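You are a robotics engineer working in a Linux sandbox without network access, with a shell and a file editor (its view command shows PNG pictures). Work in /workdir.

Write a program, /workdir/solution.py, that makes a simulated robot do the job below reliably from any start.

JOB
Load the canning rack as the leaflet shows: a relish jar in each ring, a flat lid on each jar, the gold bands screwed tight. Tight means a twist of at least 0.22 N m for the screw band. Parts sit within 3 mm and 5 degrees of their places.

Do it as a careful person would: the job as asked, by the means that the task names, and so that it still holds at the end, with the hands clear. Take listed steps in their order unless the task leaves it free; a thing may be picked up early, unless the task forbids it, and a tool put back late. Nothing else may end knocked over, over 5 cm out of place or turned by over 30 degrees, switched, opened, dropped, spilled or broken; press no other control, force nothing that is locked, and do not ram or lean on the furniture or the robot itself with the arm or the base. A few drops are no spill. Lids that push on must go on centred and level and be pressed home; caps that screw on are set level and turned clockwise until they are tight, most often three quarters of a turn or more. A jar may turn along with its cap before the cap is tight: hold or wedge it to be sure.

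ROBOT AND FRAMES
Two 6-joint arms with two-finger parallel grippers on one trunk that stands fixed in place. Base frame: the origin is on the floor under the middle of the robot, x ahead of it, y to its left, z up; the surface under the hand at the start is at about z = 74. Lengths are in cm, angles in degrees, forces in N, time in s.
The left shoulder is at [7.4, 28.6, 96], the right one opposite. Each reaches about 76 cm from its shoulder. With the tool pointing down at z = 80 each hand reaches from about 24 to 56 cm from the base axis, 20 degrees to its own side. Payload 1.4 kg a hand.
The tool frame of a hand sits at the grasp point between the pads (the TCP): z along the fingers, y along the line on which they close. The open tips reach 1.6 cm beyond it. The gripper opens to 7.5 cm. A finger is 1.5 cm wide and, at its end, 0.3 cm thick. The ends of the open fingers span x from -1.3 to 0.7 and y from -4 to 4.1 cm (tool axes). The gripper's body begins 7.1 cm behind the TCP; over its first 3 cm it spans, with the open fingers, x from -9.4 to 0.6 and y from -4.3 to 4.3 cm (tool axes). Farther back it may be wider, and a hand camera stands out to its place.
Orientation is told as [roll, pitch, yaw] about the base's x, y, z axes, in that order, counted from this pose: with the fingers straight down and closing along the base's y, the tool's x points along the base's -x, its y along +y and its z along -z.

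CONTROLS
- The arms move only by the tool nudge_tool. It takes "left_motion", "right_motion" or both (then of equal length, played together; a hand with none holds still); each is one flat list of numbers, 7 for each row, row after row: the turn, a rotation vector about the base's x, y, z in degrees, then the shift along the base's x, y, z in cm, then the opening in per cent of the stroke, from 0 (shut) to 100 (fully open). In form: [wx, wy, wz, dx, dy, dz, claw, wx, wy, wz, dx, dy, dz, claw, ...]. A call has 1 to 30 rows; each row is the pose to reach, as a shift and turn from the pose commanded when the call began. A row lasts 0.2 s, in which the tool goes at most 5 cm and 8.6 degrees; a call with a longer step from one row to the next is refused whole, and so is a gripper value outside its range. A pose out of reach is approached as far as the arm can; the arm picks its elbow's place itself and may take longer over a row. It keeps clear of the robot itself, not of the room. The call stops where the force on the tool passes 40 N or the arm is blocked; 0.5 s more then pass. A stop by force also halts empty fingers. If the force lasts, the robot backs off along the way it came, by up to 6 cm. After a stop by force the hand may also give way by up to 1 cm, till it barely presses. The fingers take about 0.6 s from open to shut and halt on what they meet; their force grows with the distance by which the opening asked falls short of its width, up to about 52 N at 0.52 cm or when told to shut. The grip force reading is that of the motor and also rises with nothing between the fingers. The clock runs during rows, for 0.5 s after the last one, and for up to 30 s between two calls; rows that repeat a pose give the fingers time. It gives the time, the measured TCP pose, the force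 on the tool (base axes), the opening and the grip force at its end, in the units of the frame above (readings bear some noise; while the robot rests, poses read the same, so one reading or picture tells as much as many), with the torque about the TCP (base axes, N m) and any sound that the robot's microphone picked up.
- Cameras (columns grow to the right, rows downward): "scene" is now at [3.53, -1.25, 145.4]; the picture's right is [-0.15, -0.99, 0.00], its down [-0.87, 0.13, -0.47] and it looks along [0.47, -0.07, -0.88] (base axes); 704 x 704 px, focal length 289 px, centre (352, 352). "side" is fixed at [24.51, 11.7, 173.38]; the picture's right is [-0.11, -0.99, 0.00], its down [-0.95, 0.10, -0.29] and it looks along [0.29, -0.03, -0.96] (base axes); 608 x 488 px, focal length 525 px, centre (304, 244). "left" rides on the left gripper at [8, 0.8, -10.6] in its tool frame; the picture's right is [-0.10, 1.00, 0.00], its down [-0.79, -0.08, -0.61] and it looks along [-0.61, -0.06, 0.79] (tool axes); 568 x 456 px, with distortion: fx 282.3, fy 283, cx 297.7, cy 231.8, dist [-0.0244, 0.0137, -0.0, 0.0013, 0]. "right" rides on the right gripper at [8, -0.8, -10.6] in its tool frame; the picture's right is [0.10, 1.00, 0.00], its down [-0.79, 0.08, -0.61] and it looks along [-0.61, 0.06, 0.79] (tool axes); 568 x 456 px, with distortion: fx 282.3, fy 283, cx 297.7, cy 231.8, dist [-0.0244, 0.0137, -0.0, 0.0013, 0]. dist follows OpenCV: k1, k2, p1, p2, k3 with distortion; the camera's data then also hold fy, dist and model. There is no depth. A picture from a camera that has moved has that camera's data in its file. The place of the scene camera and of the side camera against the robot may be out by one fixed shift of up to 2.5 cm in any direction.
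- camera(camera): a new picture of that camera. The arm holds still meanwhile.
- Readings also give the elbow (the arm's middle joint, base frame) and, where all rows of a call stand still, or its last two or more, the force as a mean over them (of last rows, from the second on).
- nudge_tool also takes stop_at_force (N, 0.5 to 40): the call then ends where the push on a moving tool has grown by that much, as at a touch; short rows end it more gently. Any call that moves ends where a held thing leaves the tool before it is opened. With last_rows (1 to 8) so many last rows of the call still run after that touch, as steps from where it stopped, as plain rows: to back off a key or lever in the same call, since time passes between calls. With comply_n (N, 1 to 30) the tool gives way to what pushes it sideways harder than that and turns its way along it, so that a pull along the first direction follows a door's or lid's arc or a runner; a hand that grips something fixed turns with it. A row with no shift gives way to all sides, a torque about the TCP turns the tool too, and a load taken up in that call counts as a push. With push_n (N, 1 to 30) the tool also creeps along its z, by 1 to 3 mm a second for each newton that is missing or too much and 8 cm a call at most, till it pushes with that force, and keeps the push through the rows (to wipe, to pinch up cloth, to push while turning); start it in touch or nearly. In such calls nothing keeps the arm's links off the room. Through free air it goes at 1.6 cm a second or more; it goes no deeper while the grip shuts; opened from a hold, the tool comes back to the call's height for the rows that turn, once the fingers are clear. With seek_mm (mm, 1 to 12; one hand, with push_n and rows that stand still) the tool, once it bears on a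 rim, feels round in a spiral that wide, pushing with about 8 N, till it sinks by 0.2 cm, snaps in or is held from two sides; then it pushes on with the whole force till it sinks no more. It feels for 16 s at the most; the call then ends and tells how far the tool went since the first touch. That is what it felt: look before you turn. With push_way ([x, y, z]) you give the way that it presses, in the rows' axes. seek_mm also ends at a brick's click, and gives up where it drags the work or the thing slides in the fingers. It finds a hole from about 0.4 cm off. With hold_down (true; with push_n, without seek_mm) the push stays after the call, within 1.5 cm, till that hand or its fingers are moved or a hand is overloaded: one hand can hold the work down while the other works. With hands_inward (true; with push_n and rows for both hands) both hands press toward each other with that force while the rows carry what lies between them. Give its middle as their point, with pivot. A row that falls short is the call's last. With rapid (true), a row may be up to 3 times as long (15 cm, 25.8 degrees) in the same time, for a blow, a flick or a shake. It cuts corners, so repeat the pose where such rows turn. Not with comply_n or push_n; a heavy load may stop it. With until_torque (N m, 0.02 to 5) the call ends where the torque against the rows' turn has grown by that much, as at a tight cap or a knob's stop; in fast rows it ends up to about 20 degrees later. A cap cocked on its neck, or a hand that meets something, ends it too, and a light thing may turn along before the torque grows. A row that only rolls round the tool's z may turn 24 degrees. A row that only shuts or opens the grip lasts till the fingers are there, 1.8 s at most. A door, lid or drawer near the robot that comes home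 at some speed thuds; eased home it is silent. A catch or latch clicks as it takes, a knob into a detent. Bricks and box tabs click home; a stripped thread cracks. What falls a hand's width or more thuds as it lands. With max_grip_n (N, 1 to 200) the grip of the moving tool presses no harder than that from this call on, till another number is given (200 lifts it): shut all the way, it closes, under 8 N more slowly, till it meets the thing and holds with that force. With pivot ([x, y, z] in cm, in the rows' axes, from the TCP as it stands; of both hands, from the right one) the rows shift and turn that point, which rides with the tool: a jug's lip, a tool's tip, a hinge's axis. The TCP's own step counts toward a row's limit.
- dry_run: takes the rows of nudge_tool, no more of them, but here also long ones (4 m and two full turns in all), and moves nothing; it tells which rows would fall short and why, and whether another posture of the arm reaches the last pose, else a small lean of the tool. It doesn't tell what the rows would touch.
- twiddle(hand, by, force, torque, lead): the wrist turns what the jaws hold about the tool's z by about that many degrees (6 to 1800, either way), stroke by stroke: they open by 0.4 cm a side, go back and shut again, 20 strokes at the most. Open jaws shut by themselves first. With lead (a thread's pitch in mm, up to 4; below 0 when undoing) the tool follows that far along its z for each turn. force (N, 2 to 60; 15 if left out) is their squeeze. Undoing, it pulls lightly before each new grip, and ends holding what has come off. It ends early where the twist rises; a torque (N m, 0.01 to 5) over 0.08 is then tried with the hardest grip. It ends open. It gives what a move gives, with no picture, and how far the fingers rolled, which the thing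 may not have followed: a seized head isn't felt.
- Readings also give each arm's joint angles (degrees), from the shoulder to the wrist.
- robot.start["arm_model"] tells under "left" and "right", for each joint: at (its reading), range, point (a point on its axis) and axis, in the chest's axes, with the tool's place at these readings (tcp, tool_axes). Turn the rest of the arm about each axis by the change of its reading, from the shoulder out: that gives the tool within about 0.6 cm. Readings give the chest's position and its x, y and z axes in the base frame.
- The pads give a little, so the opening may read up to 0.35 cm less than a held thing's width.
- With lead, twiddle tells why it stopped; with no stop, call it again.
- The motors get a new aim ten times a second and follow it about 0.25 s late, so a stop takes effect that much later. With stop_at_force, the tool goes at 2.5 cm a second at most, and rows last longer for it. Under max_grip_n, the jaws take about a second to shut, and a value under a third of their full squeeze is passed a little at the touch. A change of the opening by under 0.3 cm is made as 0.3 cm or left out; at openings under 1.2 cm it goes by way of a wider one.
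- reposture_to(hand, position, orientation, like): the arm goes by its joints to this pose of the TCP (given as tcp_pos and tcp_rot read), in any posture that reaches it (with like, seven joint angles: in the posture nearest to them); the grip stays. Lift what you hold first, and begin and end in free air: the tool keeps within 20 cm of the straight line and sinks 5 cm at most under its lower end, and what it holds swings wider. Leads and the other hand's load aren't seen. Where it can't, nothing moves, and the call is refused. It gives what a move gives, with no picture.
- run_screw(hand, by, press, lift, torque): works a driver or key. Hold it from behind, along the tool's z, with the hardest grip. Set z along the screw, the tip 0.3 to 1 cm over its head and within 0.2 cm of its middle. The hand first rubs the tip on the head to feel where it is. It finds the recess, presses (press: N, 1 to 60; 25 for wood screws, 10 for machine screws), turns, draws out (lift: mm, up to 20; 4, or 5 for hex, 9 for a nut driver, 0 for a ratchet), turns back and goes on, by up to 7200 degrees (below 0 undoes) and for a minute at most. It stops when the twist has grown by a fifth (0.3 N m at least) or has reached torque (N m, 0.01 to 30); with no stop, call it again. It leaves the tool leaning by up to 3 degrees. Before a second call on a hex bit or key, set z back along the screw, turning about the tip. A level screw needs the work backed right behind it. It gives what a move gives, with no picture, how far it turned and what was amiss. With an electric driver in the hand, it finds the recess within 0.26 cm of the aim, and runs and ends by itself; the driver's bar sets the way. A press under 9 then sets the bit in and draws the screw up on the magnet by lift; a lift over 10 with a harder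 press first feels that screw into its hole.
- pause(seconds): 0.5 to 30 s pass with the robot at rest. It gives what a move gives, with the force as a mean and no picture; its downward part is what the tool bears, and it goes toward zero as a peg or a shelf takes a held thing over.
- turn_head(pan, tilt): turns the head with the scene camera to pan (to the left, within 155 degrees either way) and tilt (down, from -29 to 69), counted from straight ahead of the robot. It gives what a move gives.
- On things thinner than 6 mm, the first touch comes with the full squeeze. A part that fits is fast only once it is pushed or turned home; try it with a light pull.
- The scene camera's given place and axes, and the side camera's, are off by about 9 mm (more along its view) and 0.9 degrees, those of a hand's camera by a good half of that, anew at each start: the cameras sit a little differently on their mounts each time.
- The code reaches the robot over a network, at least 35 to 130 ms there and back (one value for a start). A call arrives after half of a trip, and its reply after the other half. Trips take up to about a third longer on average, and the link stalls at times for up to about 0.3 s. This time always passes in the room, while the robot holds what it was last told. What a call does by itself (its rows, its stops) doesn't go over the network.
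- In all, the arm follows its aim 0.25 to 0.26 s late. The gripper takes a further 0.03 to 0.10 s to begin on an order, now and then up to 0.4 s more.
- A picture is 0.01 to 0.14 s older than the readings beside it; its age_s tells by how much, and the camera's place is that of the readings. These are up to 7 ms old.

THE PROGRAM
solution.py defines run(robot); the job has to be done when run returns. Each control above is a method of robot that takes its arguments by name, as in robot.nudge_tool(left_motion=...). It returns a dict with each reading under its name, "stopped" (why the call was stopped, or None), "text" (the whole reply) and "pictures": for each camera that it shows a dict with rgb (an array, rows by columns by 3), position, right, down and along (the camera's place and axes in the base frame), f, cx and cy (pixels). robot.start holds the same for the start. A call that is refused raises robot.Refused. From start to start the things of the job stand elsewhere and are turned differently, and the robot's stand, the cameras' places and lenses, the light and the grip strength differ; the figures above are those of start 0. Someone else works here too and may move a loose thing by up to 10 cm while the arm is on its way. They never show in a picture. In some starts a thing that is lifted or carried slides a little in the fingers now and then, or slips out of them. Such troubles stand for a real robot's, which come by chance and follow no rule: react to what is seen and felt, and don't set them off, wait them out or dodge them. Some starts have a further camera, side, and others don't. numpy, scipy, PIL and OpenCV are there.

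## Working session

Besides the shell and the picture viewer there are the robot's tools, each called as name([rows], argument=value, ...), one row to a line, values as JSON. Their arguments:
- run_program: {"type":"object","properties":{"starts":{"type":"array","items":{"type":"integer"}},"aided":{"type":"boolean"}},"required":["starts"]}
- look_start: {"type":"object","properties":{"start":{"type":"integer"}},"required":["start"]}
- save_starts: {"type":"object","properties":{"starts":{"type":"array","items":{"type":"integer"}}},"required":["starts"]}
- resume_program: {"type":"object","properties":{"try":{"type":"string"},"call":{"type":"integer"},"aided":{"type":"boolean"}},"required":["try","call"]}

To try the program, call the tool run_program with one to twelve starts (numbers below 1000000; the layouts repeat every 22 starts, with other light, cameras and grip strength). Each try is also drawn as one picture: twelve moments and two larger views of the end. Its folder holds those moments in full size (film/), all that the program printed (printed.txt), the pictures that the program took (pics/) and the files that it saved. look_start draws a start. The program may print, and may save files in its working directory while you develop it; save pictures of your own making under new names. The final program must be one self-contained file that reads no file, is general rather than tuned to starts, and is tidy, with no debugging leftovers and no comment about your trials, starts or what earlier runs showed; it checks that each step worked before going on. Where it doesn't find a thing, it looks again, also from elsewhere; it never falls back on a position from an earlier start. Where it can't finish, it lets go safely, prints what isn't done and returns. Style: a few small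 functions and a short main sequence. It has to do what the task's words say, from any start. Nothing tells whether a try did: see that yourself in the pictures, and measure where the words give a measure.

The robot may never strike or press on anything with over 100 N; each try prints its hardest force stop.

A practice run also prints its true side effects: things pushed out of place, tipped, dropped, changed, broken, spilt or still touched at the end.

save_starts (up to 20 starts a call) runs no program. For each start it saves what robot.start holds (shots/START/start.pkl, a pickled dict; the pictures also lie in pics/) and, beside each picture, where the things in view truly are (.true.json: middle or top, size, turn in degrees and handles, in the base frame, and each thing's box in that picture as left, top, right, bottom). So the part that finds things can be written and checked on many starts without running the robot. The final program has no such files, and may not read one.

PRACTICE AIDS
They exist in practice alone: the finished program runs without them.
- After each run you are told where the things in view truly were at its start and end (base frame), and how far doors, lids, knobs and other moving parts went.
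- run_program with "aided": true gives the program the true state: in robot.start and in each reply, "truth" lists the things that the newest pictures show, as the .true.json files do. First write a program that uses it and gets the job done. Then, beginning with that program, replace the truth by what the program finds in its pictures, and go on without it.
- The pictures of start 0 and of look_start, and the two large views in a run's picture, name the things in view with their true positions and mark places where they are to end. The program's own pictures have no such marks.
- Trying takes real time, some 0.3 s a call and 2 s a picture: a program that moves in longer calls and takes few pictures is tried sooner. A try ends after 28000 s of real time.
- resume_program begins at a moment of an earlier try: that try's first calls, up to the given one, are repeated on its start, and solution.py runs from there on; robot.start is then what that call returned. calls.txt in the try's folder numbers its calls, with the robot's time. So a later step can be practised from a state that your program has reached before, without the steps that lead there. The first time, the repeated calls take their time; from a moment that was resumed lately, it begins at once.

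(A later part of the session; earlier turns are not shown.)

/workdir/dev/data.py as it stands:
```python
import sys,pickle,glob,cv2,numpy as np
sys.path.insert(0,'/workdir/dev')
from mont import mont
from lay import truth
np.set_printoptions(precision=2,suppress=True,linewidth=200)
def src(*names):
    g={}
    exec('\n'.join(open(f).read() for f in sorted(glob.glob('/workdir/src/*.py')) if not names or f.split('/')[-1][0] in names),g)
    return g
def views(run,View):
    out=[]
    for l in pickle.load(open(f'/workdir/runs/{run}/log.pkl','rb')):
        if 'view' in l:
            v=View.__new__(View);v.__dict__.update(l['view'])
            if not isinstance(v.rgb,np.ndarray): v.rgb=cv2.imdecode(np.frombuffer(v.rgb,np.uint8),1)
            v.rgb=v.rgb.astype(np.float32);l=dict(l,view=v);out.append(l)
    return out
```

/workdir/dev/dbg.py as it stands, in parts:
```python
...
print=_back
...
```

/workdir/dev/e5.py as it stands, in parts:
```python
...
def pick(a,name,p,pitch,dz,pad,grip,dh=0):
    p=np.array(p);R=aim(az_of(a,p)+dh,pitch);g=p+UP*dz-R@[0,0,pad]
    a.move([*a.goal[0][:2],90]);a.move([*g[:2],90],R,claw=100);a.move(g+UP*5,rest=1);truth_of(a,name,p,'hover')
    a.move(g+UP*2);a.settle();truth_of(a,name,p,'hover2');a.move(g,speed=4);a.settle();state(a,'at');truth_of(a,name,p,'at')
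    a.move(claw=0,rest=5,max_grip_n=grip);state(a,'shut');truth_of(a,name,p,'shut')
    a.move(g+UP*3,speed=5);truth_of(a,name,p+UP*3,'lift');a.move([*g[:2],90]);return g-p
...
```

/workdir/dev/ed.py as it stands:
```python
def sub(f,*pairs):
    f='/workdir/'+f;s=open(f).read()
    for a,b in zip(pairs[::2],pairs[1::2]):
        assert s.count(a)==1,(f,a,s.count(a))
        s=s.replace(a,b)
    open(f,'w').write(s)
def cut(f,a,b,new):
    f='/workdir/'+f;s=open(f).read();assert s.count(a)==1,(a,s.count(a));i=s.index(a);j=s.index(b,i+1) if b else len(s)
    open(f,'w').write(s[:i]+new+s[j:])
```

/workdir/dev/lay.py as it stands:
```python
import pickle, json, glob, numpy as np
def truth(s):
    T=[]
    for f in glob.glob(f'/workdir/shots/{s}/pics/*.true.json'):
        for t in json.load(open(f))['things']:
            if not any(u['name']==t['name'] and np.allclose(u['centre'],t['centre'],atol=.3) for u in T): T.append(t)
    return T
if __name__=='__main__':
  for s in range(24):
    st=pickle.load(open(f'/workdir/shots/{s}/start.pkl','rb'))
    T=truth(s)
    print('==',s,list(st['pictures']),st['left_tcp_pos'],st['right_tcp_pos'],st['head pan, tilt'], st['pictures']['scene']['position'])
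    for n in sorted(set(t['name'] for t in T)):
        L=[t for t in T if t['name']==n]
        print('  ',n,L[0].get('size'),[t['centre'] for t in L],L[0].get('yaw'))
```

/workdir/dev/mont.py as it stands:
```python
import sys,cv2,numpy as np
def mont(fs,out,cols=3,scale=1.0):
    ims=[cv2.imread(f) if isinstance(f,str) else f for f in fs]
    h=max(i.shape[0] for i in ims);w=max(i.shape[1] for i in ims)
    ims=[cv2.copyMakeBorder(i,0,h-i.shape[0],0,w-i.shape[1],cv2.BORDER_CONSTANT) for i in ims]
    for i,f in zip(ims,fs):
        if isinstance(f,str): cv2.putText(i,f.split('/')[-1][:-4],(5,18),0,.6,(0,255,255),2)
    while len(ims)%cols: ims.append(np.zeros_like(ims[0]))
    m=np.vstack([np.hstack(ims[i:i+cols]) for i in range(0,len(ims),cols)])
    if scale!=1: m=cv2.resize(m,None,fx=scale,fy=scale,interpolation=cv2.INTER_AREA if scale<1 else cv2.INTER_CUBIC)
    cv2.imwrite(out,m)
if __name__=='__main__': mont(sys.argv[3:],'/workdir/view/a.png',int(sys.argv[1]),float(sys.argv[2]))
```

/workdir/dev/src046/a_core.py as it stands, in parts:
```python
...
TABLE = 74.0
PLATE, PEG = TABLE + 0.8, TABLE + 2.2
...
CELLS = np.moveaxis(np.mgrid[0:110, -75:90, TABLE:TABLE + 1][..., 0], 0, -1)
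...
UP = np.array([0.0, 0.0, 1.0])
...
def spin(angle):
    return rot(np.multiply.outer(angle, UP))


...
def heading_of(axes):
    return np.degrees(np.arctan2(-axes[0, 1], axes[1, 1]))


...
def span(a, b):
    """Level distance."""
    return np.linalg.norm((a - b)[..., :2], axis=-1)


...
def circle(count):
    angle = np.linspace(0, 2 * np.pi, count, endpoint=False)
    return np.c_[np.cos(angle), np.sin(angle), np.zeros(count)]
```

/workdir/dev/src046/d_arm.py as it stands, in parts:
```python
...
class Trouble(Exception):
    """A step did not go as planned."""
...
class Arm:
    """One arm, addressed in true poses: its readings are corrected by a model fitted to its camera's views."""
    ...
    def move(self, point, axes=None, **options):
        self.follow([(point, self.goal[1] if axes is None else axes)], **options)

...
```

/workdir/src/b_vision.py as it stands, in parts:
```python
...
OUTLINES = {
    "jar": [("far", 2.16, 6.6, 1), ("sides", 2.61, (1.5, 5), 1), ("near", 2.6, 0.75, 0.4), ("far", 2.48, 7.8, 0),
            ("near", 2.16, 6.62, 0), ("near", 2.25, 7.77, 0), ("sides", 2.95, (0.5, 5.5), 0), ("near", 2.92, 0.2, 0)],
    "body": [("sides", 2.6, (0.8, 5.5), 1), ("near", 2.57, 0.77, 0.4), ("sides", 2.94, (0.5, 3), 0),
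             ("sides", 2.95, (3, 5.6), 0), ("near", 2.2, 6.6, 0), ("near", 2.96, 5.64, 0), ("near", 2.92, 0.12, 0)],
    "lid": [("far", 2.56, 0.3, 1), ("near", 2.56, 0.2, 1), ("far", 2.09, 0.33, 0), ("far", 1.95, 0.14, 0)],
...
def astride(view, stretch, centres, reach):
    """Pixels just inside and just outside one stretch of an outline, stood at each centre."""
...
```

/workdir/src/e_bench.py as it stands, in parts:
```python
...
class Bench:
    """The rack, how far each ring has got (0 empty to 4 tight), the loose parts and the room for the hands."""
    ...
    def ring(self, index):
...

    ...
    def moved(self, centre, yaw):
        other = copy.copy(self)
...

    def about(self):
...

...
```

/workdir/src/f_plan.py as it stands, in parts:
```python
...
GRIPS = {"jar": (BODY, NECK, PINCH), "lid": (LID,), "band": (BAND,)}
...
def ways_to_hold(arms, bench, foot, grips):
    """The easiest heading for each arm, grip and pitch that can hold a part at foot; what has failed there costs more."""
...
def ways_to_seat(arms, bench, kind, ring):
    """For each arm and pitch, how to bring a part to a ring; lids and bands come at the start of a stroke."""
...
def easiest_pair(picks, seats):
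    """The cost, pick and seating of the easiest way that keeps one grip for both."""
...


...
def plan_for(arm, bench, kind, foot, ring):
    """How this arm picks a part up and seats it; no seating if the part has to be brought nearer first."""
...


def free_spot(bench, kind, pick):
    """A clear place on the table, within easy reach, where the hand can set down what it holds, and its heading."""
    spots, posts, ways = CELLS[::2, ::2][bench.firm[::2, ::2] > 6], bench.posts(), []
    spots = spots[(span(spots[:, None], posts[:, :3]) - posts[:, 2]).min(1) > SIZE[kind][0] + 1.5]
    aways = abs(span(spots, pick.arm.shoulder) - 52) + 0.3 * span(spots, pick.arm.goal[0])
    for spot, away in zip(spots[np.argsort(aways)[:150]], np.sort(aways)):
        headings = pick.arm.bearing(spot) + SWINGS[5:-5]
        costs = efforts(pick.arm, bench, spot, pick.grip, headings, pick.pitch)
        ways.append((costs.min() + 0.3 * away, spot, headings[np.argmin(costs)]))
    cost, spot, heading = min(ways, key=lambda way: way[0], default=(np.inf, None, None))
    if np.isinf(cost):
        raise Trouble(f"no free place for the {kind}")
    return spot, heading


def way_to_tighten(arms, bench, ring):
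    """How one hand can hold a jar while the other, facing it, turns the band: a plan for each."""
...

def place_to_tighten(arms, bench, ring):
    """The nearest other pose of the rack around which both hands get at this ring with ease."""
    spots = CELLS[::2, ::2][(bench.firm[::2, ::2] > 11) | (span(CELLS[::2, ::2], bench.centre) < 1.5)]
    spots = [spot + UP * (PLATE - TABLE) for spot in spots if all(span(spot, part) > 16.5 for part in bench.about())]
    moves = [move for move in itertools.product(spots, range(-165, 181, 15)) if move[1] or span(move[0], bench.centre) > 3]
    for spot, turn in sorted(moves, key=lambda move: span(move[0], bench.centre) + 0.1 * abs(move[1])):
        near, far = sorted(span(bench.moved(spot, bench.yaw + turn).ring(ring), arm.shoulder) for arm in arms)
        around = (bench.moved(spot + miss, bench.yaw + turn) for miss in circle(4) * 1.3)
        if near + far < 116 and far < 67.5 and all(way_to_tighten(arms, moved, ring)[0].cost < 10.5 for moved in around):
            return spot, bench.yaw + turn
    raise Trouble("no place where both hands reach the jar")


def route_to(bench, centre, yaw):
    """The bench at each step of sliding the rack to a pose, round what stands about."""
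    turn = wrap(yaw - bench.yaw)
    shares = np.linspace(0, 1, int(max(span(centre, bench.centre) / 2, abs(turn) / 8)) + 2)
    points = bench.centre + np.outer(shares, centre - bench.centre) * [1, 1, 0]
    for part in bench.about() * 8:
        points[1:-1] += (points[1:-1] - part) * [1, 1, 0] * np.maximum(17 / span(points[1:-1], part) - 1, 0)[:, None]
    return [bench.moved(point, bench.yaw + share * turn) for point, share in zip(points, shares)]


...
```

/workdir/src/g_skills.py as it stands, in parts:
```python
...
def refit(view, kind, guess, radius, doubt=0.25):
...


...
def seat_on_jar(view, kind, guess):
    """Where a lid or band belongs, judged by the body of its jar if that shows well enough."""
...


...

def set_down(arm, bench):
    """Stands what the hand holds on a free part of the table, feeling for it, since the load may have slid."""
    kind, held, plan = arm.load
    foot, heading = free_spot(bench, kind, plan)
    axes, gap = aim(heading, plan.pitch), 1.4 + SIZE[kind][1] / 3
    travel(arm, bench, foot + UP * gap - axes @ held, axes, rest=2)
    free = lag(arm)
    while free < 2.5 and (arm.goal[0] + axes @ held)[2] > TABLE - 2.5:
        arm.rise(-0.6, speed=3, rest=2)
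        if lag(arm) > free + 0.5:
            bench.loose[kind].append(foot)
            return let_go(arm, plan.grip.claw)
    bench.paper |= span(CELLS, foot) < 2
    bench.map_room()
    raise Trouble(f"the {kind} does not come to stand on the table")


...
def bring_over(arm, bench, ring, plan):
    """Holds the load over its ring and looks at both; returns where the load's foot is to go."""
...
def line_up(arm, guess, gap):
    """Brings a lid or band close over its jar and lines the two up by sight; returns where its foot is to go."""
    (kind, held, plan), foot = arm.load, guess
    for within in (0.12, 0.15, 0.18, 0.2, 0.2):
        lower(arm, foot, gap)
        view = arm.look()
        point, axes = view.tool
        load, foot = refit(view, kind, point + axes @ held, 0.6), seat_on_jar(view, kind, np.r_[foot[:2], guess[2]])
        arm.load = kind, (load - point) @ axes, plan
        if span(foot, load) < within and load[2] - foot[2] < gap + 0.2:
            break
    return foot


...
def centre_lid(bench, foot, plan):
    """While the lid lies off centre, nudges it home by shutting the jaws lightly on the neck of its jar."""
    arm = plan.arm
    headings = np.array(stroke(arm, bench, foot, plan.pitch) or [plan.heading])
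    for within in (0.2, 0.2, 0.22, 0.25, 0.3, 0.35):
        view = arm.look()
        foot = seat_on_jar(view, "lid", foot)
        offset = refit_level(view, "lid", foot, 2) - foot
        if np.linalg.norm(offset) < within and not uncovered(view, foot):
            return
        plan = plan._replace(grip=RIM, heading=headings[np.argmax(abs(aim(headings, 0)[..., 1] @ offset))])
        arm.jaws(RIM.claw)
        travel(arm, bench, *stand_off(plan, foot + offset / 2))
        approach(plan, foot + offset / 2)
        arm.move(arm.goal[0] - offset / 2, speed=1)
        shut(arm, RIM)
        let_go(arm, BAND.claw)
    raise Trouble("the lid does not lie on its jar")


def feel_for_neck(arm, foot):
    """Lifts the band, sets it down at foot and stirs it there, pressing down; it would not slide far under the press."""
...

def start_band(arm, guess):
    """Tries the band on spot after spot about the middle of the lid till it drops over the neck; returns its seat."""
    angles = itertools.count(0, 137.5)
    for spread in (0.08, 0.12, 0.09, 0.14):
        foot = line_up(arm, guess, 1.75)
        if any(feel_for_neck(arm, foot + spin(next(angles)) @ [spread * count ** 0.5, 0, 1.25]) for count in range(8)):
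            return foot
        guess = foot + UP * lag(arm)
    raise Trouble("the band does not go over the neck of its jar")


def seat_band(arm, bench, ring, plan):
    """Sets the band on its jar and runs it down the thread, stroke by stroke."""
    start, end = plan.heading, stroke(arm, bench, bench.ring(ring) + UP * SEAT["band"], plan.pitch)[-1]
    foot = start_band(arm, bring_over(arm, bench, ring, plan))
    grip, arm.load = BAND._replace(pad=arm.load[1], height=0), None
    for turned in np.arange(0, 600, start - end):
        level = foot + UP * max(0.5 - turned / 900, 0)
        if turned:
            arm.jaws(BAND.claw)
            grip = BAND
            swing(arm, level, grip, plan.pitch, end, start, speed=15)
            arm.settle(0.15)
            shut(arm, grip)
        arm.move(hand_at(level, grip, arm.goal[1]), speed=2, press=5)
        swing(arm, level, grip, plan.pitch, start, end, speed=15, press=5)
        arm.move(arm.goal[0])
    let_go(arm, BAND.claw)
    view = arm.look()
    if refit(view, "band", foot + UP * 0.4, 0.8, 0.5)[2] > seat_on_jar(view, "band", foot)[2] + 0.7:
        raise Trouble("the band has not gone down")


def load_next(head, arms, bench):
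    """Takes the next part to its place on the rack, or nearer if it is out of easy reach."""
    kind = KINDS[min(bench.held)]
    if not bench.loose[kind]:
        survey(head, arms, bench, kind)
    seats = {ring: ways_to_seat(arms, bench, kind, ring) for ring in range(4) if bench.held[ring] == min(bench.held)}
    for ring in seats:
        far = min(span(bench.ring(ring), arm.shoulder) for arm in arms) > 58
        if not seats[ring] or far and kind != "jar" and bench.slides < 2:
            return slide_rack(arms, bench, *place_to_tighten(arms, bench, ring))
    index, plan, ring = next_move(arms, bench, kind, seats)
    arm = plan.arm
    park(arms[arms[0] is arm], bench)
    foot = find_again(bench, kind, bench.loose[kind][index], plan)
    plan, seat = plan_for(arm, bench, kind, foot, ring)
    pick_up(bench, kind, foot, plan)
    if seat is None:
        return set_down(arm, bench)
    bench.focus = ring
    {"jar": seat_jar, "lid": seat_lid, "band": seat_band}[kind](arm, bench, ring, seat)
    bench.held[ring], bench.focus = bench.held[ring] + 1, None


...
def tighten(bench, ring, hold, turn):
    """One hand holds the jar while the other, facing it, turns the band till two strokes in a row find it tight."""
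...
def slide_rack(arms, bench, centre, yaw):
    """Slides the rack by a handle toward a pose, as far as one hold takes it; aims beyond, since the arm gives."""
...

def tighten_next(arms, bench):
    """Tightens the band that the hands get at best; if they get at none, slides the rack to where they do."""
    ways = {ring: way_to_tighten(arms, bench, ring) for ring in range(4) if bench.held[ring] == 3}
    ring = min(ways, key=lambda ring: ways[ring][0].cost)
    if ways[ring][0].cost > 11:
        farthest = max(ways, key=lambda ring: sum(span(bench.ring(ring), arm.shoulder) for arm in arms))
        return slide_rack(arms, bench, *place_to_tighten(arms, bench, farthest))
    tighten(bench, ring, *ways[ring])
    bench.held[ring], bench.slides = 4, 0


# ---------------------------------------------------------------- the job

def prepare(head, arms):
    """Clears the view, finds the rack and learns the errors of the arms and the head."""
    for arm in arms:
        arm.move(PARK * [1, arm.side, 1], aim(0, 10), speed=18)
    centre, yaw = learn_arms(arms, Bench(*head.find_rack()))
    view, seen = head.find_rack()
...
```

```bash
cd /workdir; for s in 200 207 212 219; do echo == $s; n=$(grep -an "STEP \[4, 4, 4, 4\]" runs/049_start$s/out.txt | head -1 | cut -d: -f1); tail -n +$n runs/049_start$s/out.txt | grep -av " END\|real" | sed 's/ rack \[.*//; s/  */ /g; s/\[ /[/g; s/ \]/]/g' | cut -c1-120 | head -24; done; sed -n 60,115p src/e_bench.py
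```

```text
== 200
721 STEP [4, 4, 4, 4]
724 sight#116 True err [-0.58 -0.41 -0.02] -1.2
724 rings [4, 4, 4, 4] [0.54 0.6 0.96] [0.45 0.81 0.89] [0.48 0.79 1.08] [0.48 0.59 1.14]
724 fit#116 band moved [-0.03 -0.14 -0.01] s0.78 err [-0.48 -0.15 -0.03] t0
724 fit#116 band moved [0.11 -0.05 -0.01] s0.81 err [-0.66 -0.32 -0.03] t0
724 fit#116 band moved [0.07 -0.23 -0.] s0.87 err [-0.65 -0.42 -0.02] t0
724 fit#116 band moved [0.01 -0.07 -0.01] s0.86 err [-0.48 -0.41 -0.03] t0
724 CENTRE 2 [-0.07 0.23 0.] jar [0.04 -0.3 0.] y-21 t0 lid [0.1 0.1 -0.] y109 t0 band [0. 0. 0.] y-133 t0
726 take_up r p25 h30 c0.2
728 fit#117 band moved [0.1 0.3 -0.23] s0.87 err [-0.55 -0.13 -0.25] t0
730 shut w5.69 trim[0. 0. 0.]
734 centred jar [-0.16 0.1 0.] y-22 t0 lid [0. 0. -0.] y108 t0 band [0. 0. 0.] y-133 t0
738 sight#118 True err [-0.59 -0.37 -0.03] -1.1
738 rings [4, 4, 4, 4] [0.55 0.64 0.98] [0.46 0.82 0.85] [0.45 0.82 1.06] [0.5 0.6 1.13]
738 fit#118 band moved [0.01 -0.17 -0.02] s0.77 err [-0.46 -0.15 -0.06] t0
738 fit#118 band moved [0.11 -0.05 -0.01] s0.83 err [-0.67 -0.29 -0.04] t0
738 fit#118 band moved [-0.12 0.12 -0.] s0.87 err [-0.64 -0.43 -0.04] t0
738 fit#118 band moved [0.02 -0.08 -0.01] s0.86 err [-0.49 -0.37 -0.04] t0
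== 207
643 STEP [4, 4, 4, 4]
646 sight#99 True err [-1.65 -0.25 -0.06] -0.2
646 rings [4, 4, 4, 4] [0.51 0.66 0.94] [0.57 0.57 1.01] [0.46 0.8 1.1] [0.52 0.68 1.19]
646 fit#99 band moved [0.06 -0.11 -0.] s0.77 err [-1.59 -0.11 -0.06] t0
646 fit#99 band moved [0.13 0.09 -0.01] s0.82 err [-1.67 -0.26 -0.06] t0
646 fit#99 band moved [0.22 -0.06 -0.] s0.87 err [-1.72 -0.25 -0.06] t0
646 fit#99 band moved [-0.23 -0.02 -0.01] s0.87 err [-1.64 -0.26 -0.06] t0
646 CENTRE 2 [-0.22 0.06 0.] jar [0.28 -0.08 0.] y-117 t0 lid [0. -0.1 -0.] y100 t0 band [0. 0. 0.] y11 t0
647 take_up l p20 h-38 c0.0
649 fit#100 band moved [0.36 0. -0.15] s0.89 err [-1.37 -0.25 -0.2] t0
651 shut w5.72 trim[0. 0. 0.]
655 centred jar [-0.02 0.12 0.] y-117 t0 lid [0. 0. -0.] y100 t0 band [0. 0. 0.] y11 t0
655 CENTRE 3 [0.23 0.02 0.] jar [-0.22 -0.02 0.] y-98 t0 lid [0. 0. -0.] y-140 t0 band [0. 0. 0.] y-105 t0
656 take_up l p20 h-29 c0.0
658 fit#101 band moved [0.29 0.15 -0.07] s0.89 err [-1.35 -0.11 -0.13] t0
662 shut w5.64 trim[0.09 0.18 0.06]
666 centred jar [-0.02 0.28 0.] y-97 t0 lid [0. 0. -0.] y-140 t0 band [0. 0. 0.] y-105 t0
669 sight#102 True err [-1.59 -0.22 -0.05] -0.2
669 rings [4, 4, 4, 4] [0.49 0.65 0.92] [0.55 0.56 1.] [0.47 0.82 1.13] [0.52 0.7 1.15]
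669 fit#102 band moved [0.06 -0.11 -0.01] s0.73 err [-1.54 -0.09 -0.06] t0
669 fit#102 band moved [0.1 0.09 -0.01] s0.82 err [-1.63 -0.24 -0.06] t0
669 fit#102 band moved [-0.03 0.19 -0.] s0.87 err [-1.61 -0.16 -0.06] t0
669 fit#102 band moved [-0.01 0.28 -0.] s0.87 err [-1.56 -0.23 -0.06] t0
669 CENTRE 2 [0.05 -0.33 0.] jar [-0.02 0.12 0.] y-117 t0 lid [0. 0. -0.] y100 t0 band [0. 0. 0.] y11 t0
== 212
753 STEP [4, 4, 4, 4]
756 sight#121 True err [1.5 0.33 -0.04] 0.5
756 rings [4, 4, 4, 4] [0.58 0.59 1.11] [0.46 0.72 1.] [0.45 0.62 1.05] [0.43 0.47 1.05]
756 fit#121 band moved [-0.14 0.27 -0.] s0.85 err [1.39 0.29 -0.05] t0
756 fit#121 band moved [-0.16 0.22 -0.01] s0.86 err [1.45 0.28 -0.05] t0
756 fit#121 band moved [-0.22 0.15 -0.01] s0.86 err [1.44 0.4 -0.05] t0
756 fit#121 band moved [-0.06 0.14 -0.01] s0.81 err [1.43 0.44 -0.05] t0
756 CENTRE 0 [0.14 -0.27 0.] jar [-0.08 0.28 0.] y177 t0 lid [0. 0. -0.] y-92 t0 band [0. 0. 0.] y154 t0
757 take_up l p20 h-23 c0.0
759 fit#122 band moved [0.17 0.13 -0.15] s0.90 err [1.56 0.42 -0.19] t0
761 shut w5.73 trim[0. 0. 0.]
764 centred jar [0.12 0.18 0.] y177 t0 lid [0. 0. -0.] y-92 t0 band [0. 0. 0.] y154 t0
764 CENTRE 1 [0.16 -0.22 0.] jar [-0.08 0.22 0.] y-130 t0 lid [0. 0. -0.] y-161 t0 band [0. 0. 0.] y176 t0
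765 take_up l p20 h-33 c0.0
767 fit#123 band moved [0.1 -0.09 -0.14] s0.88 err [1.55 0.2 -0.19] t0
770 shut w5.69 trim[-0.13 0.1 -0.03]
775 centred jar [0.12 0.02 0.] y-129 t0 lid [0. 0. -0.] y-161 t0 band [0. 0. 0.] y176 t0
775 CENTRE 2 [0.22 -0.15 0.] jar [-0.12 0.12 0.] y-147 t0 lid [0. 0. -0.] y152 t0 band [0. 0. 0.] y142 t0
776 take_up l p35 h-29 c0.9
778 fit#124 band moved [0.48 0.05 -0.31] s0.85 err [1.92 0.45 -0.35] t0
783 shut w5.69 trim[-0.16 0.06 -0.07]
788 centred jar [0.18 0.12 0.] y-146 t0 lid [0. 0. -0.] y153 t0 band [0. 0. 0.] y142 t0
791 sight#125 True err [1.54 0.37 0.] 0.5
791 rings [4, 4, 4, 4] [0.53 0.58 1.16] [0.48 0.71 1.06] [0.46 0.62 1.03] [0.39 0.42 1.02]
== 219
584 STEP [4, 4, 4, 4]
587 sight#108 True err [0.14 0.26 -0.06] 0.0
587 rings [4, 4, 4, 4] [0.43 0.59 1.07] [0.46 0.55 1.12] [0.42 0.61 0.88] [0.47 0.8 1.03]
587 fit#108 band moved [-0.03 -0.04 -0.01] s0.81 err [0.1 0.29 -0.07] t0
587 fit#108 band moved [0.22 0.2 -0.] s0.84 err [0.19 0.26 -0.06] t0
587 fit#108 band moved [-0.2 0.1 -0.02] s0.87 err [0.24 0.2 -0.08] t0
587 fit#108 band moved [-0.01 0.02 -0.01] s0.88 err [0.19 0.28 -0.06] t0
587 CENTRE 1 [-0.22 -0.2 0.] jar [0.17 0.2 0.] y-66 t0 lid [0.1 0. -0.] y126 t0 band [0. 0. 0.] y-39 t0
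588 take_up l p14 h-45 c0.7
590 fit#109 band moved [0.05 -0. -0.1] s0.85 err [0.24 0.25 -0.16] t0
592 shut w5.7 trim[0. 0. 0.]
595 centred jar [-0.03 0.1 0.] y-66 t0 lid [0. 0. -0.] y126 t0 band [0. 0. 0.] y-39 t0
595 CENTRE 2 [0.2 -0.1 0.] jar [-0.3 0.17 0.] y-34 t0 lid [0. -0.1 -0.] y120 t0 band [0. 0. 0.] y31 t0
597 take_up r p20 h67 c0.0
599 fit#110 band moved [-0.1 0.08 -0.13] s0.89 err [0.14 0.28 -0.18] t0
602 shut w5.68 trim[0.09 0.11 -0.06]
608 centred jar [-0.2 0.07 0.] y-34 t0 lid [0. 0. -0.] y120 t0 band [0. 0. 0.] y30 t0
612 sight#111 True err [0.12 0.3 -0.05] 0.1
612 rings [4, 4, 4, 4] [0.45 0.59 1.08] [0.46 0.55 0.99] [0.45 0.63 0.86] [0.48 0.81 1.01]
612 fit#111 band moved [-0.01 -0.04 -0.01] s0.82 err [0.1 0.33 -0.06] t0
612 fit#111 band moved [-0.09 0.13 -0.] s0.80 err [0.06 0.33 -0.06] t0
612 fit#111 band moved [-0.14 0.07 -0.02] s0.85 err [0.18 0.3 -0.07] t0
612 fit#111 band moved [-0.01 0.01 -0.01] s0.88 err [0.19 0.32 -0.06] t0
        parts = [part for part in parts if skip is None or np.hypot(*(skip[:2] - part[:2])) > 2]
        handles = [self.handle(end) + spin(self.yaw) @ (0, y, 0) for end in (0, 180) for y in (-1.8, -0.6, 0.6, 1.8)]
        return np.array(parts + [(*self.centre[:2], 11, PLATE + 0.2)]
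                        + [(*self.ring(i)[:2], 3.5, PLATE + 2.9) for i in range(4)]
                        + [(*point[:2], 0.7, PLATE + 4.5) for point in handles]
                        + [(*peg[:2], *size) for peg in self.pegs + self.loose["lid"] if peg[2] > PEG - 1
                           for size in ((5, TABLE + 1.3), (1.5, PEG))])

    def gaps(self, points, axes, balls, skip=None):
        """For each pose and ball: its distance beside and above each post, and its distance to the room's bounds."""
        centres = points[:, None] + balls[:, :3] @ np.swapaxes(axes, -1, -2)
        x, y, radius, top = self.posts(skip).T
        beside = np.hypot(centres[..., :1] - x, centres[..., 1:2] - y) - radius
        room = map_coordinates(self.room, np.moveaxis(centres - CELLS[0, 0], -1, 0)[:2], order=1)
        return beside, centres[..., 2:] - top, np.minimum(room, np.where(balls[:, 3], centres[..., 2] - TABLE, 9))

    def clearance(self, points, axes, claw, skip=None):
        """How far the hand stays from everything at each pose."""
        balls = hand_balls(claw)
        beside, above, room = self.gaps(points, axes, balls, skip)
        gap = np.where((beside > 0) & (above > 0), np.hypot(beside, above), np.maximum(beside, above)).min(-1)
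        return (np.minimum(gap, room) - balls[:, 3]).min(1)

    def nearest_free(self, arm, point, axes):
        """The place nearest to point, on its level, that the hand can take with these axes."""
        points = grid(point, 36, 1.5)
        points = points[arm.reaches(points, np.broadcast_to(axes, (len(points), 3, 3))) > 1.5]
        for place in points[np.argsort(np.linalg.norm(points - point, axis=1))]:
            if self.clearance(place[None], axes, 100)[0] > 2.2:
                return place
        raise Trouble("no room for the hand")


def travel(arm, bench, point, axes, **options):
    """Takes the hand to a pose: up, across no higher than needed to clear everything, and down."""
    start, start_axes = arm.goal
    headings = [arm.bearing(p) + wrap(heading_of(a @ DOWN) - arm.bearing(p)) for p, a in (arm.goal, (point, axes))]
    shares = np.linspace(0, 1, int(max(np.linalg.norm(point - start) / 1.5, abs(headings[1] - headings[0]) / 8)) + 2)
    leans = Rotation.from_matrix([spin(-headings[0]) @ start_axes, spin(-headings[1]) @ axes])
    turns = spin(np.interp(shares, [0, 1], headings)) @ Slerp([0, 1], leans)(shares).as_matrix()
    points = start + np.outer(shares, point - start)
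    radii = span(points, arm.shoulder)
    points += (points - arm.shoulder) * [1, 1, 0] * np.maximum(min(radii[0], radii[-1], 24) / radii - 1, 0)[:, None]
    balls = hand_balls(arm.claw or 80)
    if arm.load:
        kind, foot, plan = arm.load
        balls = np.vstack([balls, np.c_[foot + circle(12) * SIZE[kind][0] @ aim(0, plan.pitch), np.zeros(12)]])
    beside, above, _ = bench.gaps(points, turns, balls)
    ledge = (points[:, None] + balls[:, :3] @ turns.transpose(0, 2, 1))[..., ::2] - LEDGE
    beside, above = np.dstack([beside, ledge[..., 0]]), np.dstack([above, ledge[..., 1]])
    margins = balls[:, 3:] + (1.5 if arm.load and arm.load[0] == "jar" else 2.5)
    lifts = np.where(beside < margins, margins + 0.7 - above, 0).max((1, 2))
    apart = np.maximum(abs(np.subtract.outer(*[np.arange(len(shares))] * 2)) - 1, 0)
    points[:, 2] = np.maximum(points[:, 2], np.where(lifts > 0, points[:, 2] + lifts - 1.5 * apart, 0).max(1))
    arm.trim = np.zeros(6)
    arm.follow([*zip(points, turns), (point, axes)], **{"speed": 10 if arm.load else 18, **options})
```

```bash
cd /workdir; cat dev/ov.py | head -40; cd dev; python3 ov.py full 049_start200 118 2>&1 | tail -3
```

```text
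from data import *
globals().update(src())
def draw(v,kind,b,half=80,k=2.4,txt='',dots=True):
    u=v.project(b+UP*(4 if kind=='jar' else .5)).astype(int);im=cv2.copyMakeBorder(v.rgb[...,::-1],half,half,half,half,0)[max(u[1],0):u[1]+2*half,max(u[0],0):u[0]+2*half]
    im=cv2.resize(np.clip(im*1.2,0,255).astype(np.uint8),None,fx=k,fy=k,interpolation=cv2.INTER_CUBIC)
    for st in OUTLINES[kind]*dots:
        for p in (astride(v,st,b[None],0)[0][0]-u+half+.5)*k: cv2.circle(im,tuple(p.astype(int)),1,(255,255,0),-1)
    cv2.putText(im,txt,(3,14),0,.5,(0,255,255),1)
    return im
if __name__=='__main__':
    ims=[];full=False
    for a in sys.argv[1:]:
        if a=='full': full=True
        elif '_' in a: L=views(a,View)
        else:
            l=L[int(a)];v=l['view']
            if full or not l['fits']:
                im=np.clip(v.rgb[...,::-1]*1.1,0,255).astype(np.uint8);im=cv2.resize(im,None,fx=.8*568/im.shape[1],fy=.8*568/im.shape[1],interpolation=cv2.INTER_AREA);cv2.putText(im,f"{a} {l['tag']}",(3,14),0,.5,(0,255,255),1);ims.append(im)
            else:
                for f in l['fits']: ims.append(draw(v,f[0],f[4],txt=f"{a} {l['tag']} {f[5]:.2f}"))
    mont(ims,'/workdir/view/a.png',4)
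```

```bash
cd /workdir/dev; cat data.py | head -50; cat > t94.py <<'E'
from data import *
globals().update(src())
L=views('049_start200',View);v=L[118]['view']
im=cv2.resize(np.clip(v.rgb[...,::-1]*1.1,0,255).astype(np.uint8),None,fx=2,fy=2,interpolation=cv2.INTER_CUBIC)
for f in L[118]['fits']:
    for st in OUTLINES['band']:
        for p in (astride(v,st,f[4][None],0)[0][0]+.5)*2: cv2.circle(im,tuple(p.astype(int)),1,(255,255,0),-1)
cv2.imwrite('/workdir/view/a.png',im[100:800,200:1000])
E
python3 t94.py
```

```text
import sys,pickle,glob,cv2,numpy as np
sys.path.insert(0,'/workdir/dev')
from mont import mont
from lay import truth
np.set_printoptions(precision=2,suppress=True,linewidth=200)
def src(*names):
    g={}
    exec('\n'.join(open(f).read() for f in sorted(glob.glob('/workdir/src/*.py')) if not names or f.split('/')[-1][0] in names),g)
    return g
def views(run,View):
    out=[]
    for l in pickle.load(open(f'/workdir/runs/{run}/log.pkl','rb')):
        if 'view' in l:
            v=View.__new__(View);v.__dict__.update(l['view'])
            if not isinstance(v.rgb,np.ndarray): v.rgb=cv2.imdecode(np.frombuffer(v.rgb,np.uint8),1)
            v.rgb=v.rgb.astype(np.float32);l=dict(l,view=v);out.append(l)
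    return out
```

View /workdir/view/a.png

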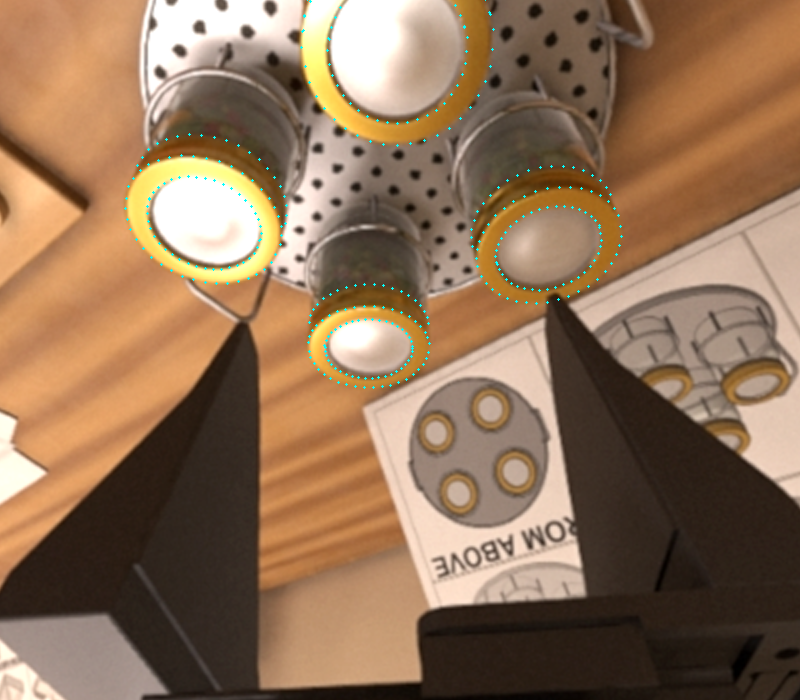

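```bash
cd /workdir; cp -r src dev/src049; cd dev; python3 - <<'E'
from ed import *
sub('src/g_skills.py',
'for within in (0.2, 0.2, 0.22, 0.25, 0.3, 0.35):','for within in (0.14, 0.14, 0.17, 0.2, 0.25, 0.3):',
'''def set_down(arm, bench):
    """Stands what the hand holds on a free part of the table, feeling for it, since the load may have slid."""
    kind, held, plan = arm.load
    foot, heading = free_spot(bench, kind, plan)
''','''def set_down(arm, bench, taker=None):
    """Stands what the hand holds on a free part of the table, feeling for it, since the load may have slid."""
    kind, held, plan = arm.load
    foot, heading = free_spot(bench, kind, plan, taker or arm)
''',
'''    if seat is None:
        return set_down(arm, bench)
''','''    if seat is None:
        return set_down(arm, bench, min((way.arm for way in seats[ring].values()), key=lambda taker: taker is not arm))
''',
'''    (kind, held, plan), foot = arm.load, guess
''','''    (kind, held, plan), foot = arm.load, guess
    beyond = spin(heading_of(arm.goal[1])) @ [np.interp(plan.pitch, [20, 35, 45], [-0.04, 0.04, 0.25]), 0, 0]
''',
'''    """Brings a lid or band close over its jar and lines the two up by sight; returns where its foot is to go."""
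''','''    """Brings a lid or band close over its jar and lines the two up by sight; returns where its foot is to go.

    The flatter the view, the more the load seems to lie beyond its true place.
    """
''',
'''        load, foot = refit(view, kind, point + axes @ held, 0.6), seat_on_jar(view, kind, np.r_[foot[:2], guess[2]])
''','''        load = refit(view, kind, point + axes @ held, 0.6) - beyond
        foot = seat_on_jar(view, kind, np.r_[foot[:2], guess[2]])
''',
'foot = start_band(arm, bring_over(arm, bench, ring, plan))','foot = start_band(arm, bench, ring, plan)')
cut('src/g_skills.py','def start_band(','def seat_band(','''def start_band(arm, bench, ring, plan):
    """Tries the band on spot after spot about the middle of the lid till it drops over the neck; returns its seat."""
    angles, lids = itertools.count(0, 137.5), []
    for spread in (0.12, 0.2, 0.15, 0.24):
        lids.append(bring_over(arm, bench, ring, plan))
        if span(lids[-1], lids[0]) > 0.5:
            raise Trouble("the lid has slid under the band")
        foot = line_up(arm, lids[-1], 1.75)
        if any(feel_for_neck(arm, foot + spin(next(angles)) @ [spread * count ** 0.5, 0, 1.25]) for count in range(7)):
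            return foot
    raise Trouble("the band does not go over the neck of its jar")


''')
sub('src/f_plan.py',
'''def free_spot(bench, kind, pick):
    """A clear place on the table, within easy reach, where the hand can set down what it holds, and its heading."""
''','''def free_spot(bench, kind, pick, taker):
    """A clear place, and a heading, to set down what the hand holds, within easy reach of the arm that takes it next."""
''',
'''    aways = abs(span(spots, pick.arm.shoulder) - 52) + 0.3 * span(spots, pick.arm.goal[0])
''','''    aways = abs(span(spots, pick.arm.shoulder) - 52) + 0.3 * span(spots, pick.arm.goal[0])
    aways += 2 * np.maximum(span(spots, taker.shoulder) - 56, 0)
''')
cut('src/f_plan.py','def place_to_tighten(','def route_to(','''def place_to_tighten(arms, bench, ring):
    """Another pose of the rack around which both hands get at this ring; the more slides in vain, the more ease counts."""
    spots, moves = CELLS[::2, ::2][(bench.firm[::2, ::2] > 11) | (span(CELLS[::2, ::2], bench.centre) < 1.5)], []
    spots = [spot + UP * (PLATE - TABLE) for spot in spots if all(span(spot, part) > 16.5 for part in bench.about())]
    for spot, turn in itertools.product(spots, range(-165, 181, 15)):
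        near, far = sorted(span(bench.moved(spot, bench.yaw + turn).ring(ring), arm.shoulder) for arm in arms)
        if near + far < 116 and far < 67.5 and (turn or span(spot, bench.centre) > 3):
            cost = span(spot, bench.centre) + 0.1 * abs(turn) + 0.7 * bench.slides * max(far - 60, 0)
            moves.append((cost, spot, bench.yaw + turn))
    for _, spot, yaw in sorted(moves, key=lambda move: move[0]):
        if all(way_to_tighten(arms, bench.moved(spot + miss, yaw), ring)[0].cost < 10.5 for miss in circle(4) * 1.3):
            return spot, yaw
    raise Trouble("no place where both hands reach the jar")


''')
E
grep -n "start_band\|set_down\|free_spot\|line_up\|place_to" dbg.py mock.py; cat resume.py | head -50; sed -n 1,58p ../src/e_bench.py
```

```text
dbg.py:86:hook('start_band',after=lambda r,a,f:log(f'   started lag{lag(a):.2f}',stack(STATE['ring'])))
dbg.py:87:hook('line_up',before=lambda a,f,g:log(f'   line_up lag{lag(a):.2f}'),after=lambda r,a,f,g:log('   lined',stack(STATE['ring'])))
dbg.py:93:hook('free_spot',after=lambda r,*a:log(' SETDOWN',*r))
mock.py:95:    for n in('way_to_slide','free_spot'):
mock.py:97:            r=globals()[n](*a);w.events.append('relay' if n=='free_spot' else f'slide{r[0].arm.name[0]}{r[0].pitch}({span(r[2][0].centre,r[2][-1].centre):.0f},{r[2][-1].yaw-r[2][0].yaw:.0f})');return r
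# usage: resume.py RUN:CALL [RUN:CALL ...] [extra.py ...]
import sys,pickle,base64,zlib,subprocess
S=[]
for a in sys.argv[1:]:
    if ':' in a:
        run,call=a.split(':');s=pickle.load(open(f'/workdir/runs/{run}/states.pkl','rb'));print(list(s));S.append((int(call),pickle.loads(s[int(call)])))
open('/tmp/res.py','w').write(f"""
import base64,zlib
def prepare(head,arms):
    S=pickle.loads(zlib.decompress(base64.b64decode({base64.b64encode(zlib.compress(pickle.dumps(S)))!r})))
    call,(head.error,A,B)=min(S,key=lambda s:sum(np.linalg.norm(a.read[0]-d['read'][0]) for a,d in zip(arms,s[1][1])))
    for a,d in zip(arms,A): a.__dict__.update(d)
    b=Bench.__new__(Bench);b.__dict__.update(B);CLOCK[1]=call;STATE.update(bench=b,head=head,arms=arms,call=call)
    if 'experiment' in globals(): experiment(head,arms,b)
    return b
"""+''.join(open(f).read() for f in sys.argv[1:] if ':' not in f))
subprocess.run('sh /workdir/dev/build.sh /tmp/res.py',shell=True)


# ---------------------------------------------------------------- what stands where

def depth_in_hull(points):
    """For each cell of the table, how far it lies inside the hull of the points; below zero outside."""
    hull = np.zeros(CELLS.shape[:2], np.uint8)
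    cv2.fillConvexPoly(hull, cv2.convexHull(np.round(points - CELLS[0, 0])[:, 1::-1].astype(np.int32)), 1)
    return distance_transform_edt(hull) - distance_transform_edt(hull == 0)


class Bench:
    """The rack, how far each ring has got (0 empty to 4 tight), the loose parts and the room for the hands."""

    def __init__(self, view, centre, yaw=0.0):
        self.centre, self.yaw, self.home = centre, yaw, (centre, yaw)
        self.held, self.focus, self.slides = [0, 0, 0, 0], None, 0
        self.loose = {kind: [] for kind in KINDS}
        self.pegs, self.ghosts, self.failures, self.seen = [], [], [], list(centre + circle(12) * 9)
        self.wood, self.paper, self.standing = read_table(view, centre)
        self.map_room()

    def ring(self, index):
        return self.centre + spin(self.yaw + 90 * index) @ RING

    def handle(self, end):
        return self.centre + spin(self.yaw + end) @ [11.25, 0, 0]

    def moved(self, centre, yaw):
        other = copy.copy(self)
        other.centre, other.yaw = centre, yaw
        return other

    def about(self):
        return sum(self.loose.values(), self.pegs)

    def wanted(self, kind):
        return sum(stage <= KINDS.index(kind) for stage in self.held)

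    def sight(self, view):
        """Takes the rack's pose from a hand's picture, if that shows enough of the plate."""
        seen = sight_rack(view, self.centre, self.yaw)
        if seen:
            frame = view.axes @ seen[1].T
            self.centre, self.yaw = view.point - frame @ seen[0], heading_of(frame)
        return seen

    def map_room(self):
        """For each cell, how much table seems to lie round it, how much surely does, and the room above it."""
        seen, wood, robot = self.seen + self.about(), list(CELLS[self.wood]), [(x, y, 0) for x in (0, 32) for y in (42, -42)]
        self.table = np.minimum(depth_in_hull(seen + wood), distance_transform_edt(~self.paper) - 20 * self.paper)
        self.firm = np.minimum(self.table, depth_in_hull(seen) + 8)
        self.room = np.minimum(np.maximum(depth_in_hull(wood + robot) - 1.2, 5.3 + depth_in_hull(seen + robot)),
                               distance_transform_edt(~self.standing))

    def posts(self, skip=None):
        """Upright cylinders (x, y, radius, top) around all that stands about, but for the part at skip."""
        parts = [(*foot[:2], SIZE[kind][0], foot[2] + SIZE[kind][1]) for kind in KINDS for foot in self.loose[kind]]
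```

```bash
cd /workdir/dev; grep -n -A3 "def heading_of" ../src/a_core.py; sed -i "s/hook('start_band',after=lambda r,a,f:/hook('start_band',after=lambda r,a,*f:/" dbg.py; cat > t95.py <<'E'
from data import *
import time
globals().update(src())
def load(run,call):
    s=pickle.load(open(f'/workdir/runs/{run}/states.pkl','rb'))
    err,A,B=pickle.loads(s[call]);arms=[]
    for d in A:
        a=Arm.__new__(Arm);a.__dict__.update(d);arms.append(a)
    b=Bench.__new__(Bench);b.__dict__.update(B);return arms,b
if __name__=='__main__':
  for call in (575,593,608,622,637):
    arms,b=load('049_start201',call)
    ring=max(range(4),key=lambda ring: sum(span(b.ring(ring), arm.shoulder) for arm in arms))
    for b.slides in range(4):
        t=time.time();spot,yaw=place_to_tighten(arms,b,ring);m=b.moved(spot,yaw)
        print(call,b.centre,round(b.yaw),b.slides,'->',spot,round(yaw-b.yaw),[round(way_to_tighten(arms,m,r)[0].cost,1) for r in range(4)],round(time.time()-t,1))
  arms,b=load('049_start216',397)
  plan=plan_for(arms[1],b,'band',b.loose['band'][0],0)[0];b.loose['band']=[]
  for t in arms:
    spot,h=free_spot(b,'band',plan,t);print(t.name,spot,h,easiest_pair(ways_to_hold(arms,b,spot,GRIPS['band']),ways_to_seat(arms,b,'band',0))[0])
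E
python3 t95.py
```

```text
55:def heading_of(axes):
56-    return np.degrees(np.arctan2(-axes[0, 1], axes[1, 1]))
57-
58-
575 [32.06 41.1  74.8 ] 90 0 -> [42.  31.  74.8] -150 [np.float64(inf), np.float64(inf), np.float64(inf), np.float64(9.2)] 9.6
575 [32.06 41.1  74.8 ] 90 1 -> [42.  31.  74.8] -150 [np.float64(inf), np.float64(inf), np.float64(inf), np.float64(9.2)] 7.3
575 [32.06 41.1  74.8 ] 90 2 -> [42.  31.  74.8] -150 [np.float64(inf), np.float64(inf), np.float64(inf), np.float64(9.2)] 7.4
575 [32.06 41.1  74.8 ] 90 3 -> [44.  25.  74.8] -150 [np.float64(inf), np.float64(inf), np.float64(inf), np.float64(8.6)] 4.6
593 [39.02 34.38 74.8 ] -10 0 -> [42.  31.  74.8] -135 [np.float64(9.4), np.float64(inf), np.float64(inf), np.float64(inf)] 5.4
593 [39.02 34.38 74.8 ] -10 1 -> [42.  31.  74.8] -135 [np.float64(9.4), np.float64(inf), np.float64(inf), np.float64(inf)] 4.2
593 [39.02 34.38 74.8 ] -10 2 -> [42.  31.  74.8] -135 [np.float64(9.4), np.float64(inf), np.float64(inf), np.float64(inf)] 3.1
593 [39.02 34.38 74.8 ] -10 3 -> [44.  25.  74.8] -150 [np.float64(8.6), np.float64(inf), np.float64(inf), np.float64(inf)] 2.0
608 [42.69 31.15 74.87] -119 0 -> [42.  31.  74.8] -120 [np.float64(inf), np.float64(9.2), np.float64(inf), np.float64(inf)] 3.3
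608 [42.69 31.15 74.87] -119 1 -> [42.  31.  74.8] -120 [np.float64(inf), np.float64(9.2), np.float64(inf), np.float64(inf)] 1.9
608 [42.69 31.15 74.87] -119 2 -> [42.  31.  74.8] -120 [np.float64(inf), np.float64(9.2), np.float64(inf), np.float64(inf)] 1.8
608 [42.69 31.15 74.87] -119 3 -> [44.  25.  74.8] -120 [np.float64(inf), np.float64(8.6), np.float64(inf), np.float64(inf)] 1.7
622 [42.8  32.17 74.79] 171 0 -> [42.  31.  74.8] -135 [np.float64(inf), np.float64(inf), np.float64(9.5), np.float64(inf)] 3.2
622 [42.8  32.17 74.79] 171 1 -> [42.  31.  74.8] -135 [np.float64(inf), np.float64(inf), np.float64(9.5), np.float64(inf)] 1.8
622 [42.8  32.17 74.79] 171 2 -> [42.  31.  74.8] -135 [np.float64(inf), np.float64(inf), np.float64(9.5), np.float64(inf)] 1.4
622 [42.8  32.17 74.79] 171 3 -> [44.  25.  74.8] -150 [np.float64(inf), np.float64(inf), np.float64(8.6), np.float64(inf)] 1.9
637 [42.63 30.67 74.83] 63 0 -> [42.  31.  74.8] -120 [np.float64(inf), np.float64(inf), np.float64(inf), np.float64(9.3)] 3.2
637 [42.63 30.67 74.83] 63 1 -> [42.  31.  74.8] -120 [np.float64(inf), np.float64(inf), np.float64(inf), np.float64(9.3)] 2.4
637 [42.63 30.67 74.83] 63 2 -> [42.  31.  74.8] -120 [np.float64(inf), np.float64(inf), np.float64(inf), np.float64(9.3)] 2.5
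637 [42.63 30.67 74.83] 63 3 -> [44.  25.  74.8] -135 [np.float64(inf), np.float64(inf), np.float64(inf), np.float64(8.6)] 2.2
left [32. 15. 74.] 59.981632572390915 3.9624309392265196
right [32. 15. 74.] 59.981632572390915 3.9624309392265196
```

```bash
cd /workdir/dev; python3 - <<'E'
from ed import *
cut('src/g_skills.py','def tighten_next(','# ---------------------------------------------------------------- the job','''def tighten_next(arms, bench):
    """Tightens the band that the hands get at best; if they get at none, slides the rack to where they do.

    The slide is for the farthest jar, or for the nearest if the farthest would take a wide turn.
    """
    ways = {ring: way_to_tighten(arms, bench, ring) for ring in range(4) if bench.held[ring] == 3}
    ring = min(ways, key=lambda ring: ways[ring][0].cost)
    if ways[ring][0].cost > 11:
        rings = sorted(ways, key=lambda ring: sum(span(bench.ring(ring), arm.shoulder) for arm in arms))
        centre, yaw = place_to_tighten(arms, bench, rings[-1])
        if abs(yaw - bench.yaw) > 60:
            centre, yaw = place_to_tighten(arms, bench, rings[0])
        return slide_rack(arms, bench, centre, yaw)
    tighten(bench, ring, *ways[ring])
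    bench.held[ring], bench.slides = 4, 0


''')
E
cat > t96.py <<'E'
from t95 import *
arms,b=load('049_start216',397)
foot=b.loose['band'][0];plan=plan_for(arms[1],b,'band',foot,0)[0];b.loose['band']=[];arms[1].goal=(foot+UP*3,arms[1].goal[1])
for t in arms:
    spot,h=free_spot(b,'band',plan,t);print(t.name,spot,h,easiest_pair(ways_to_hold(arms,b,spot,GRIPS['band']),ways_to_seat(arms,b,'band',0))[0])
E
python3 t96.py; cd ..; sh dev/build.sh; python3 dev/lint.py; cd dev; (HANG=280 timeout 500 python3 mock.py 3 18 > /tmp/m1.txt 2>&1 &  HANG=280 timeout 500 python3 mock.py 7 9 > /tmp/m2.txt 2>&1; wait); tail -n 8 /tmp/m1.txt /tmp/m2.txt | cut -c1-400
```

```text
left [50. -3. 74.] 31.534791905188296 3.937060825861595
right [ 58. -23.  74.] 7.666804261814177 inf
1757 solution.py
unused ['run']
Arm unused []
Bench unused []
View unused []
Head unused []
long []
==> /tmp/m1.txt <==
3 OK [4, 4, 4, 4] [3, 3, 3, 3] 1048s 418 calls cpu 90 home 1 relay | slidel10(15,0) | slidel20(2,90) | slidel20(1,90) x2 | slidel10(15,90) {}
18 OK [4, 4, 4, 4] [3, 3, 3, 3] 1050s 477 calls cpu 74 home 1 relay | slidel20(11,0) | slidel20(12,0) {}

==> /tmp/m2.txt <==
7 OK [4, 4, 4, 4] [3, 3, 3, 3] 1007s 402 calls cpu 89 home 1 slidel20(3,15) | slidel20(4,75) | slidel20(1,90) x2 | slidel20(7,90) {}
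9 OK [4, 4, 4, 4] [3, 3, 3, 3] 865s 360 calls cpu 58 home 0  {}
```

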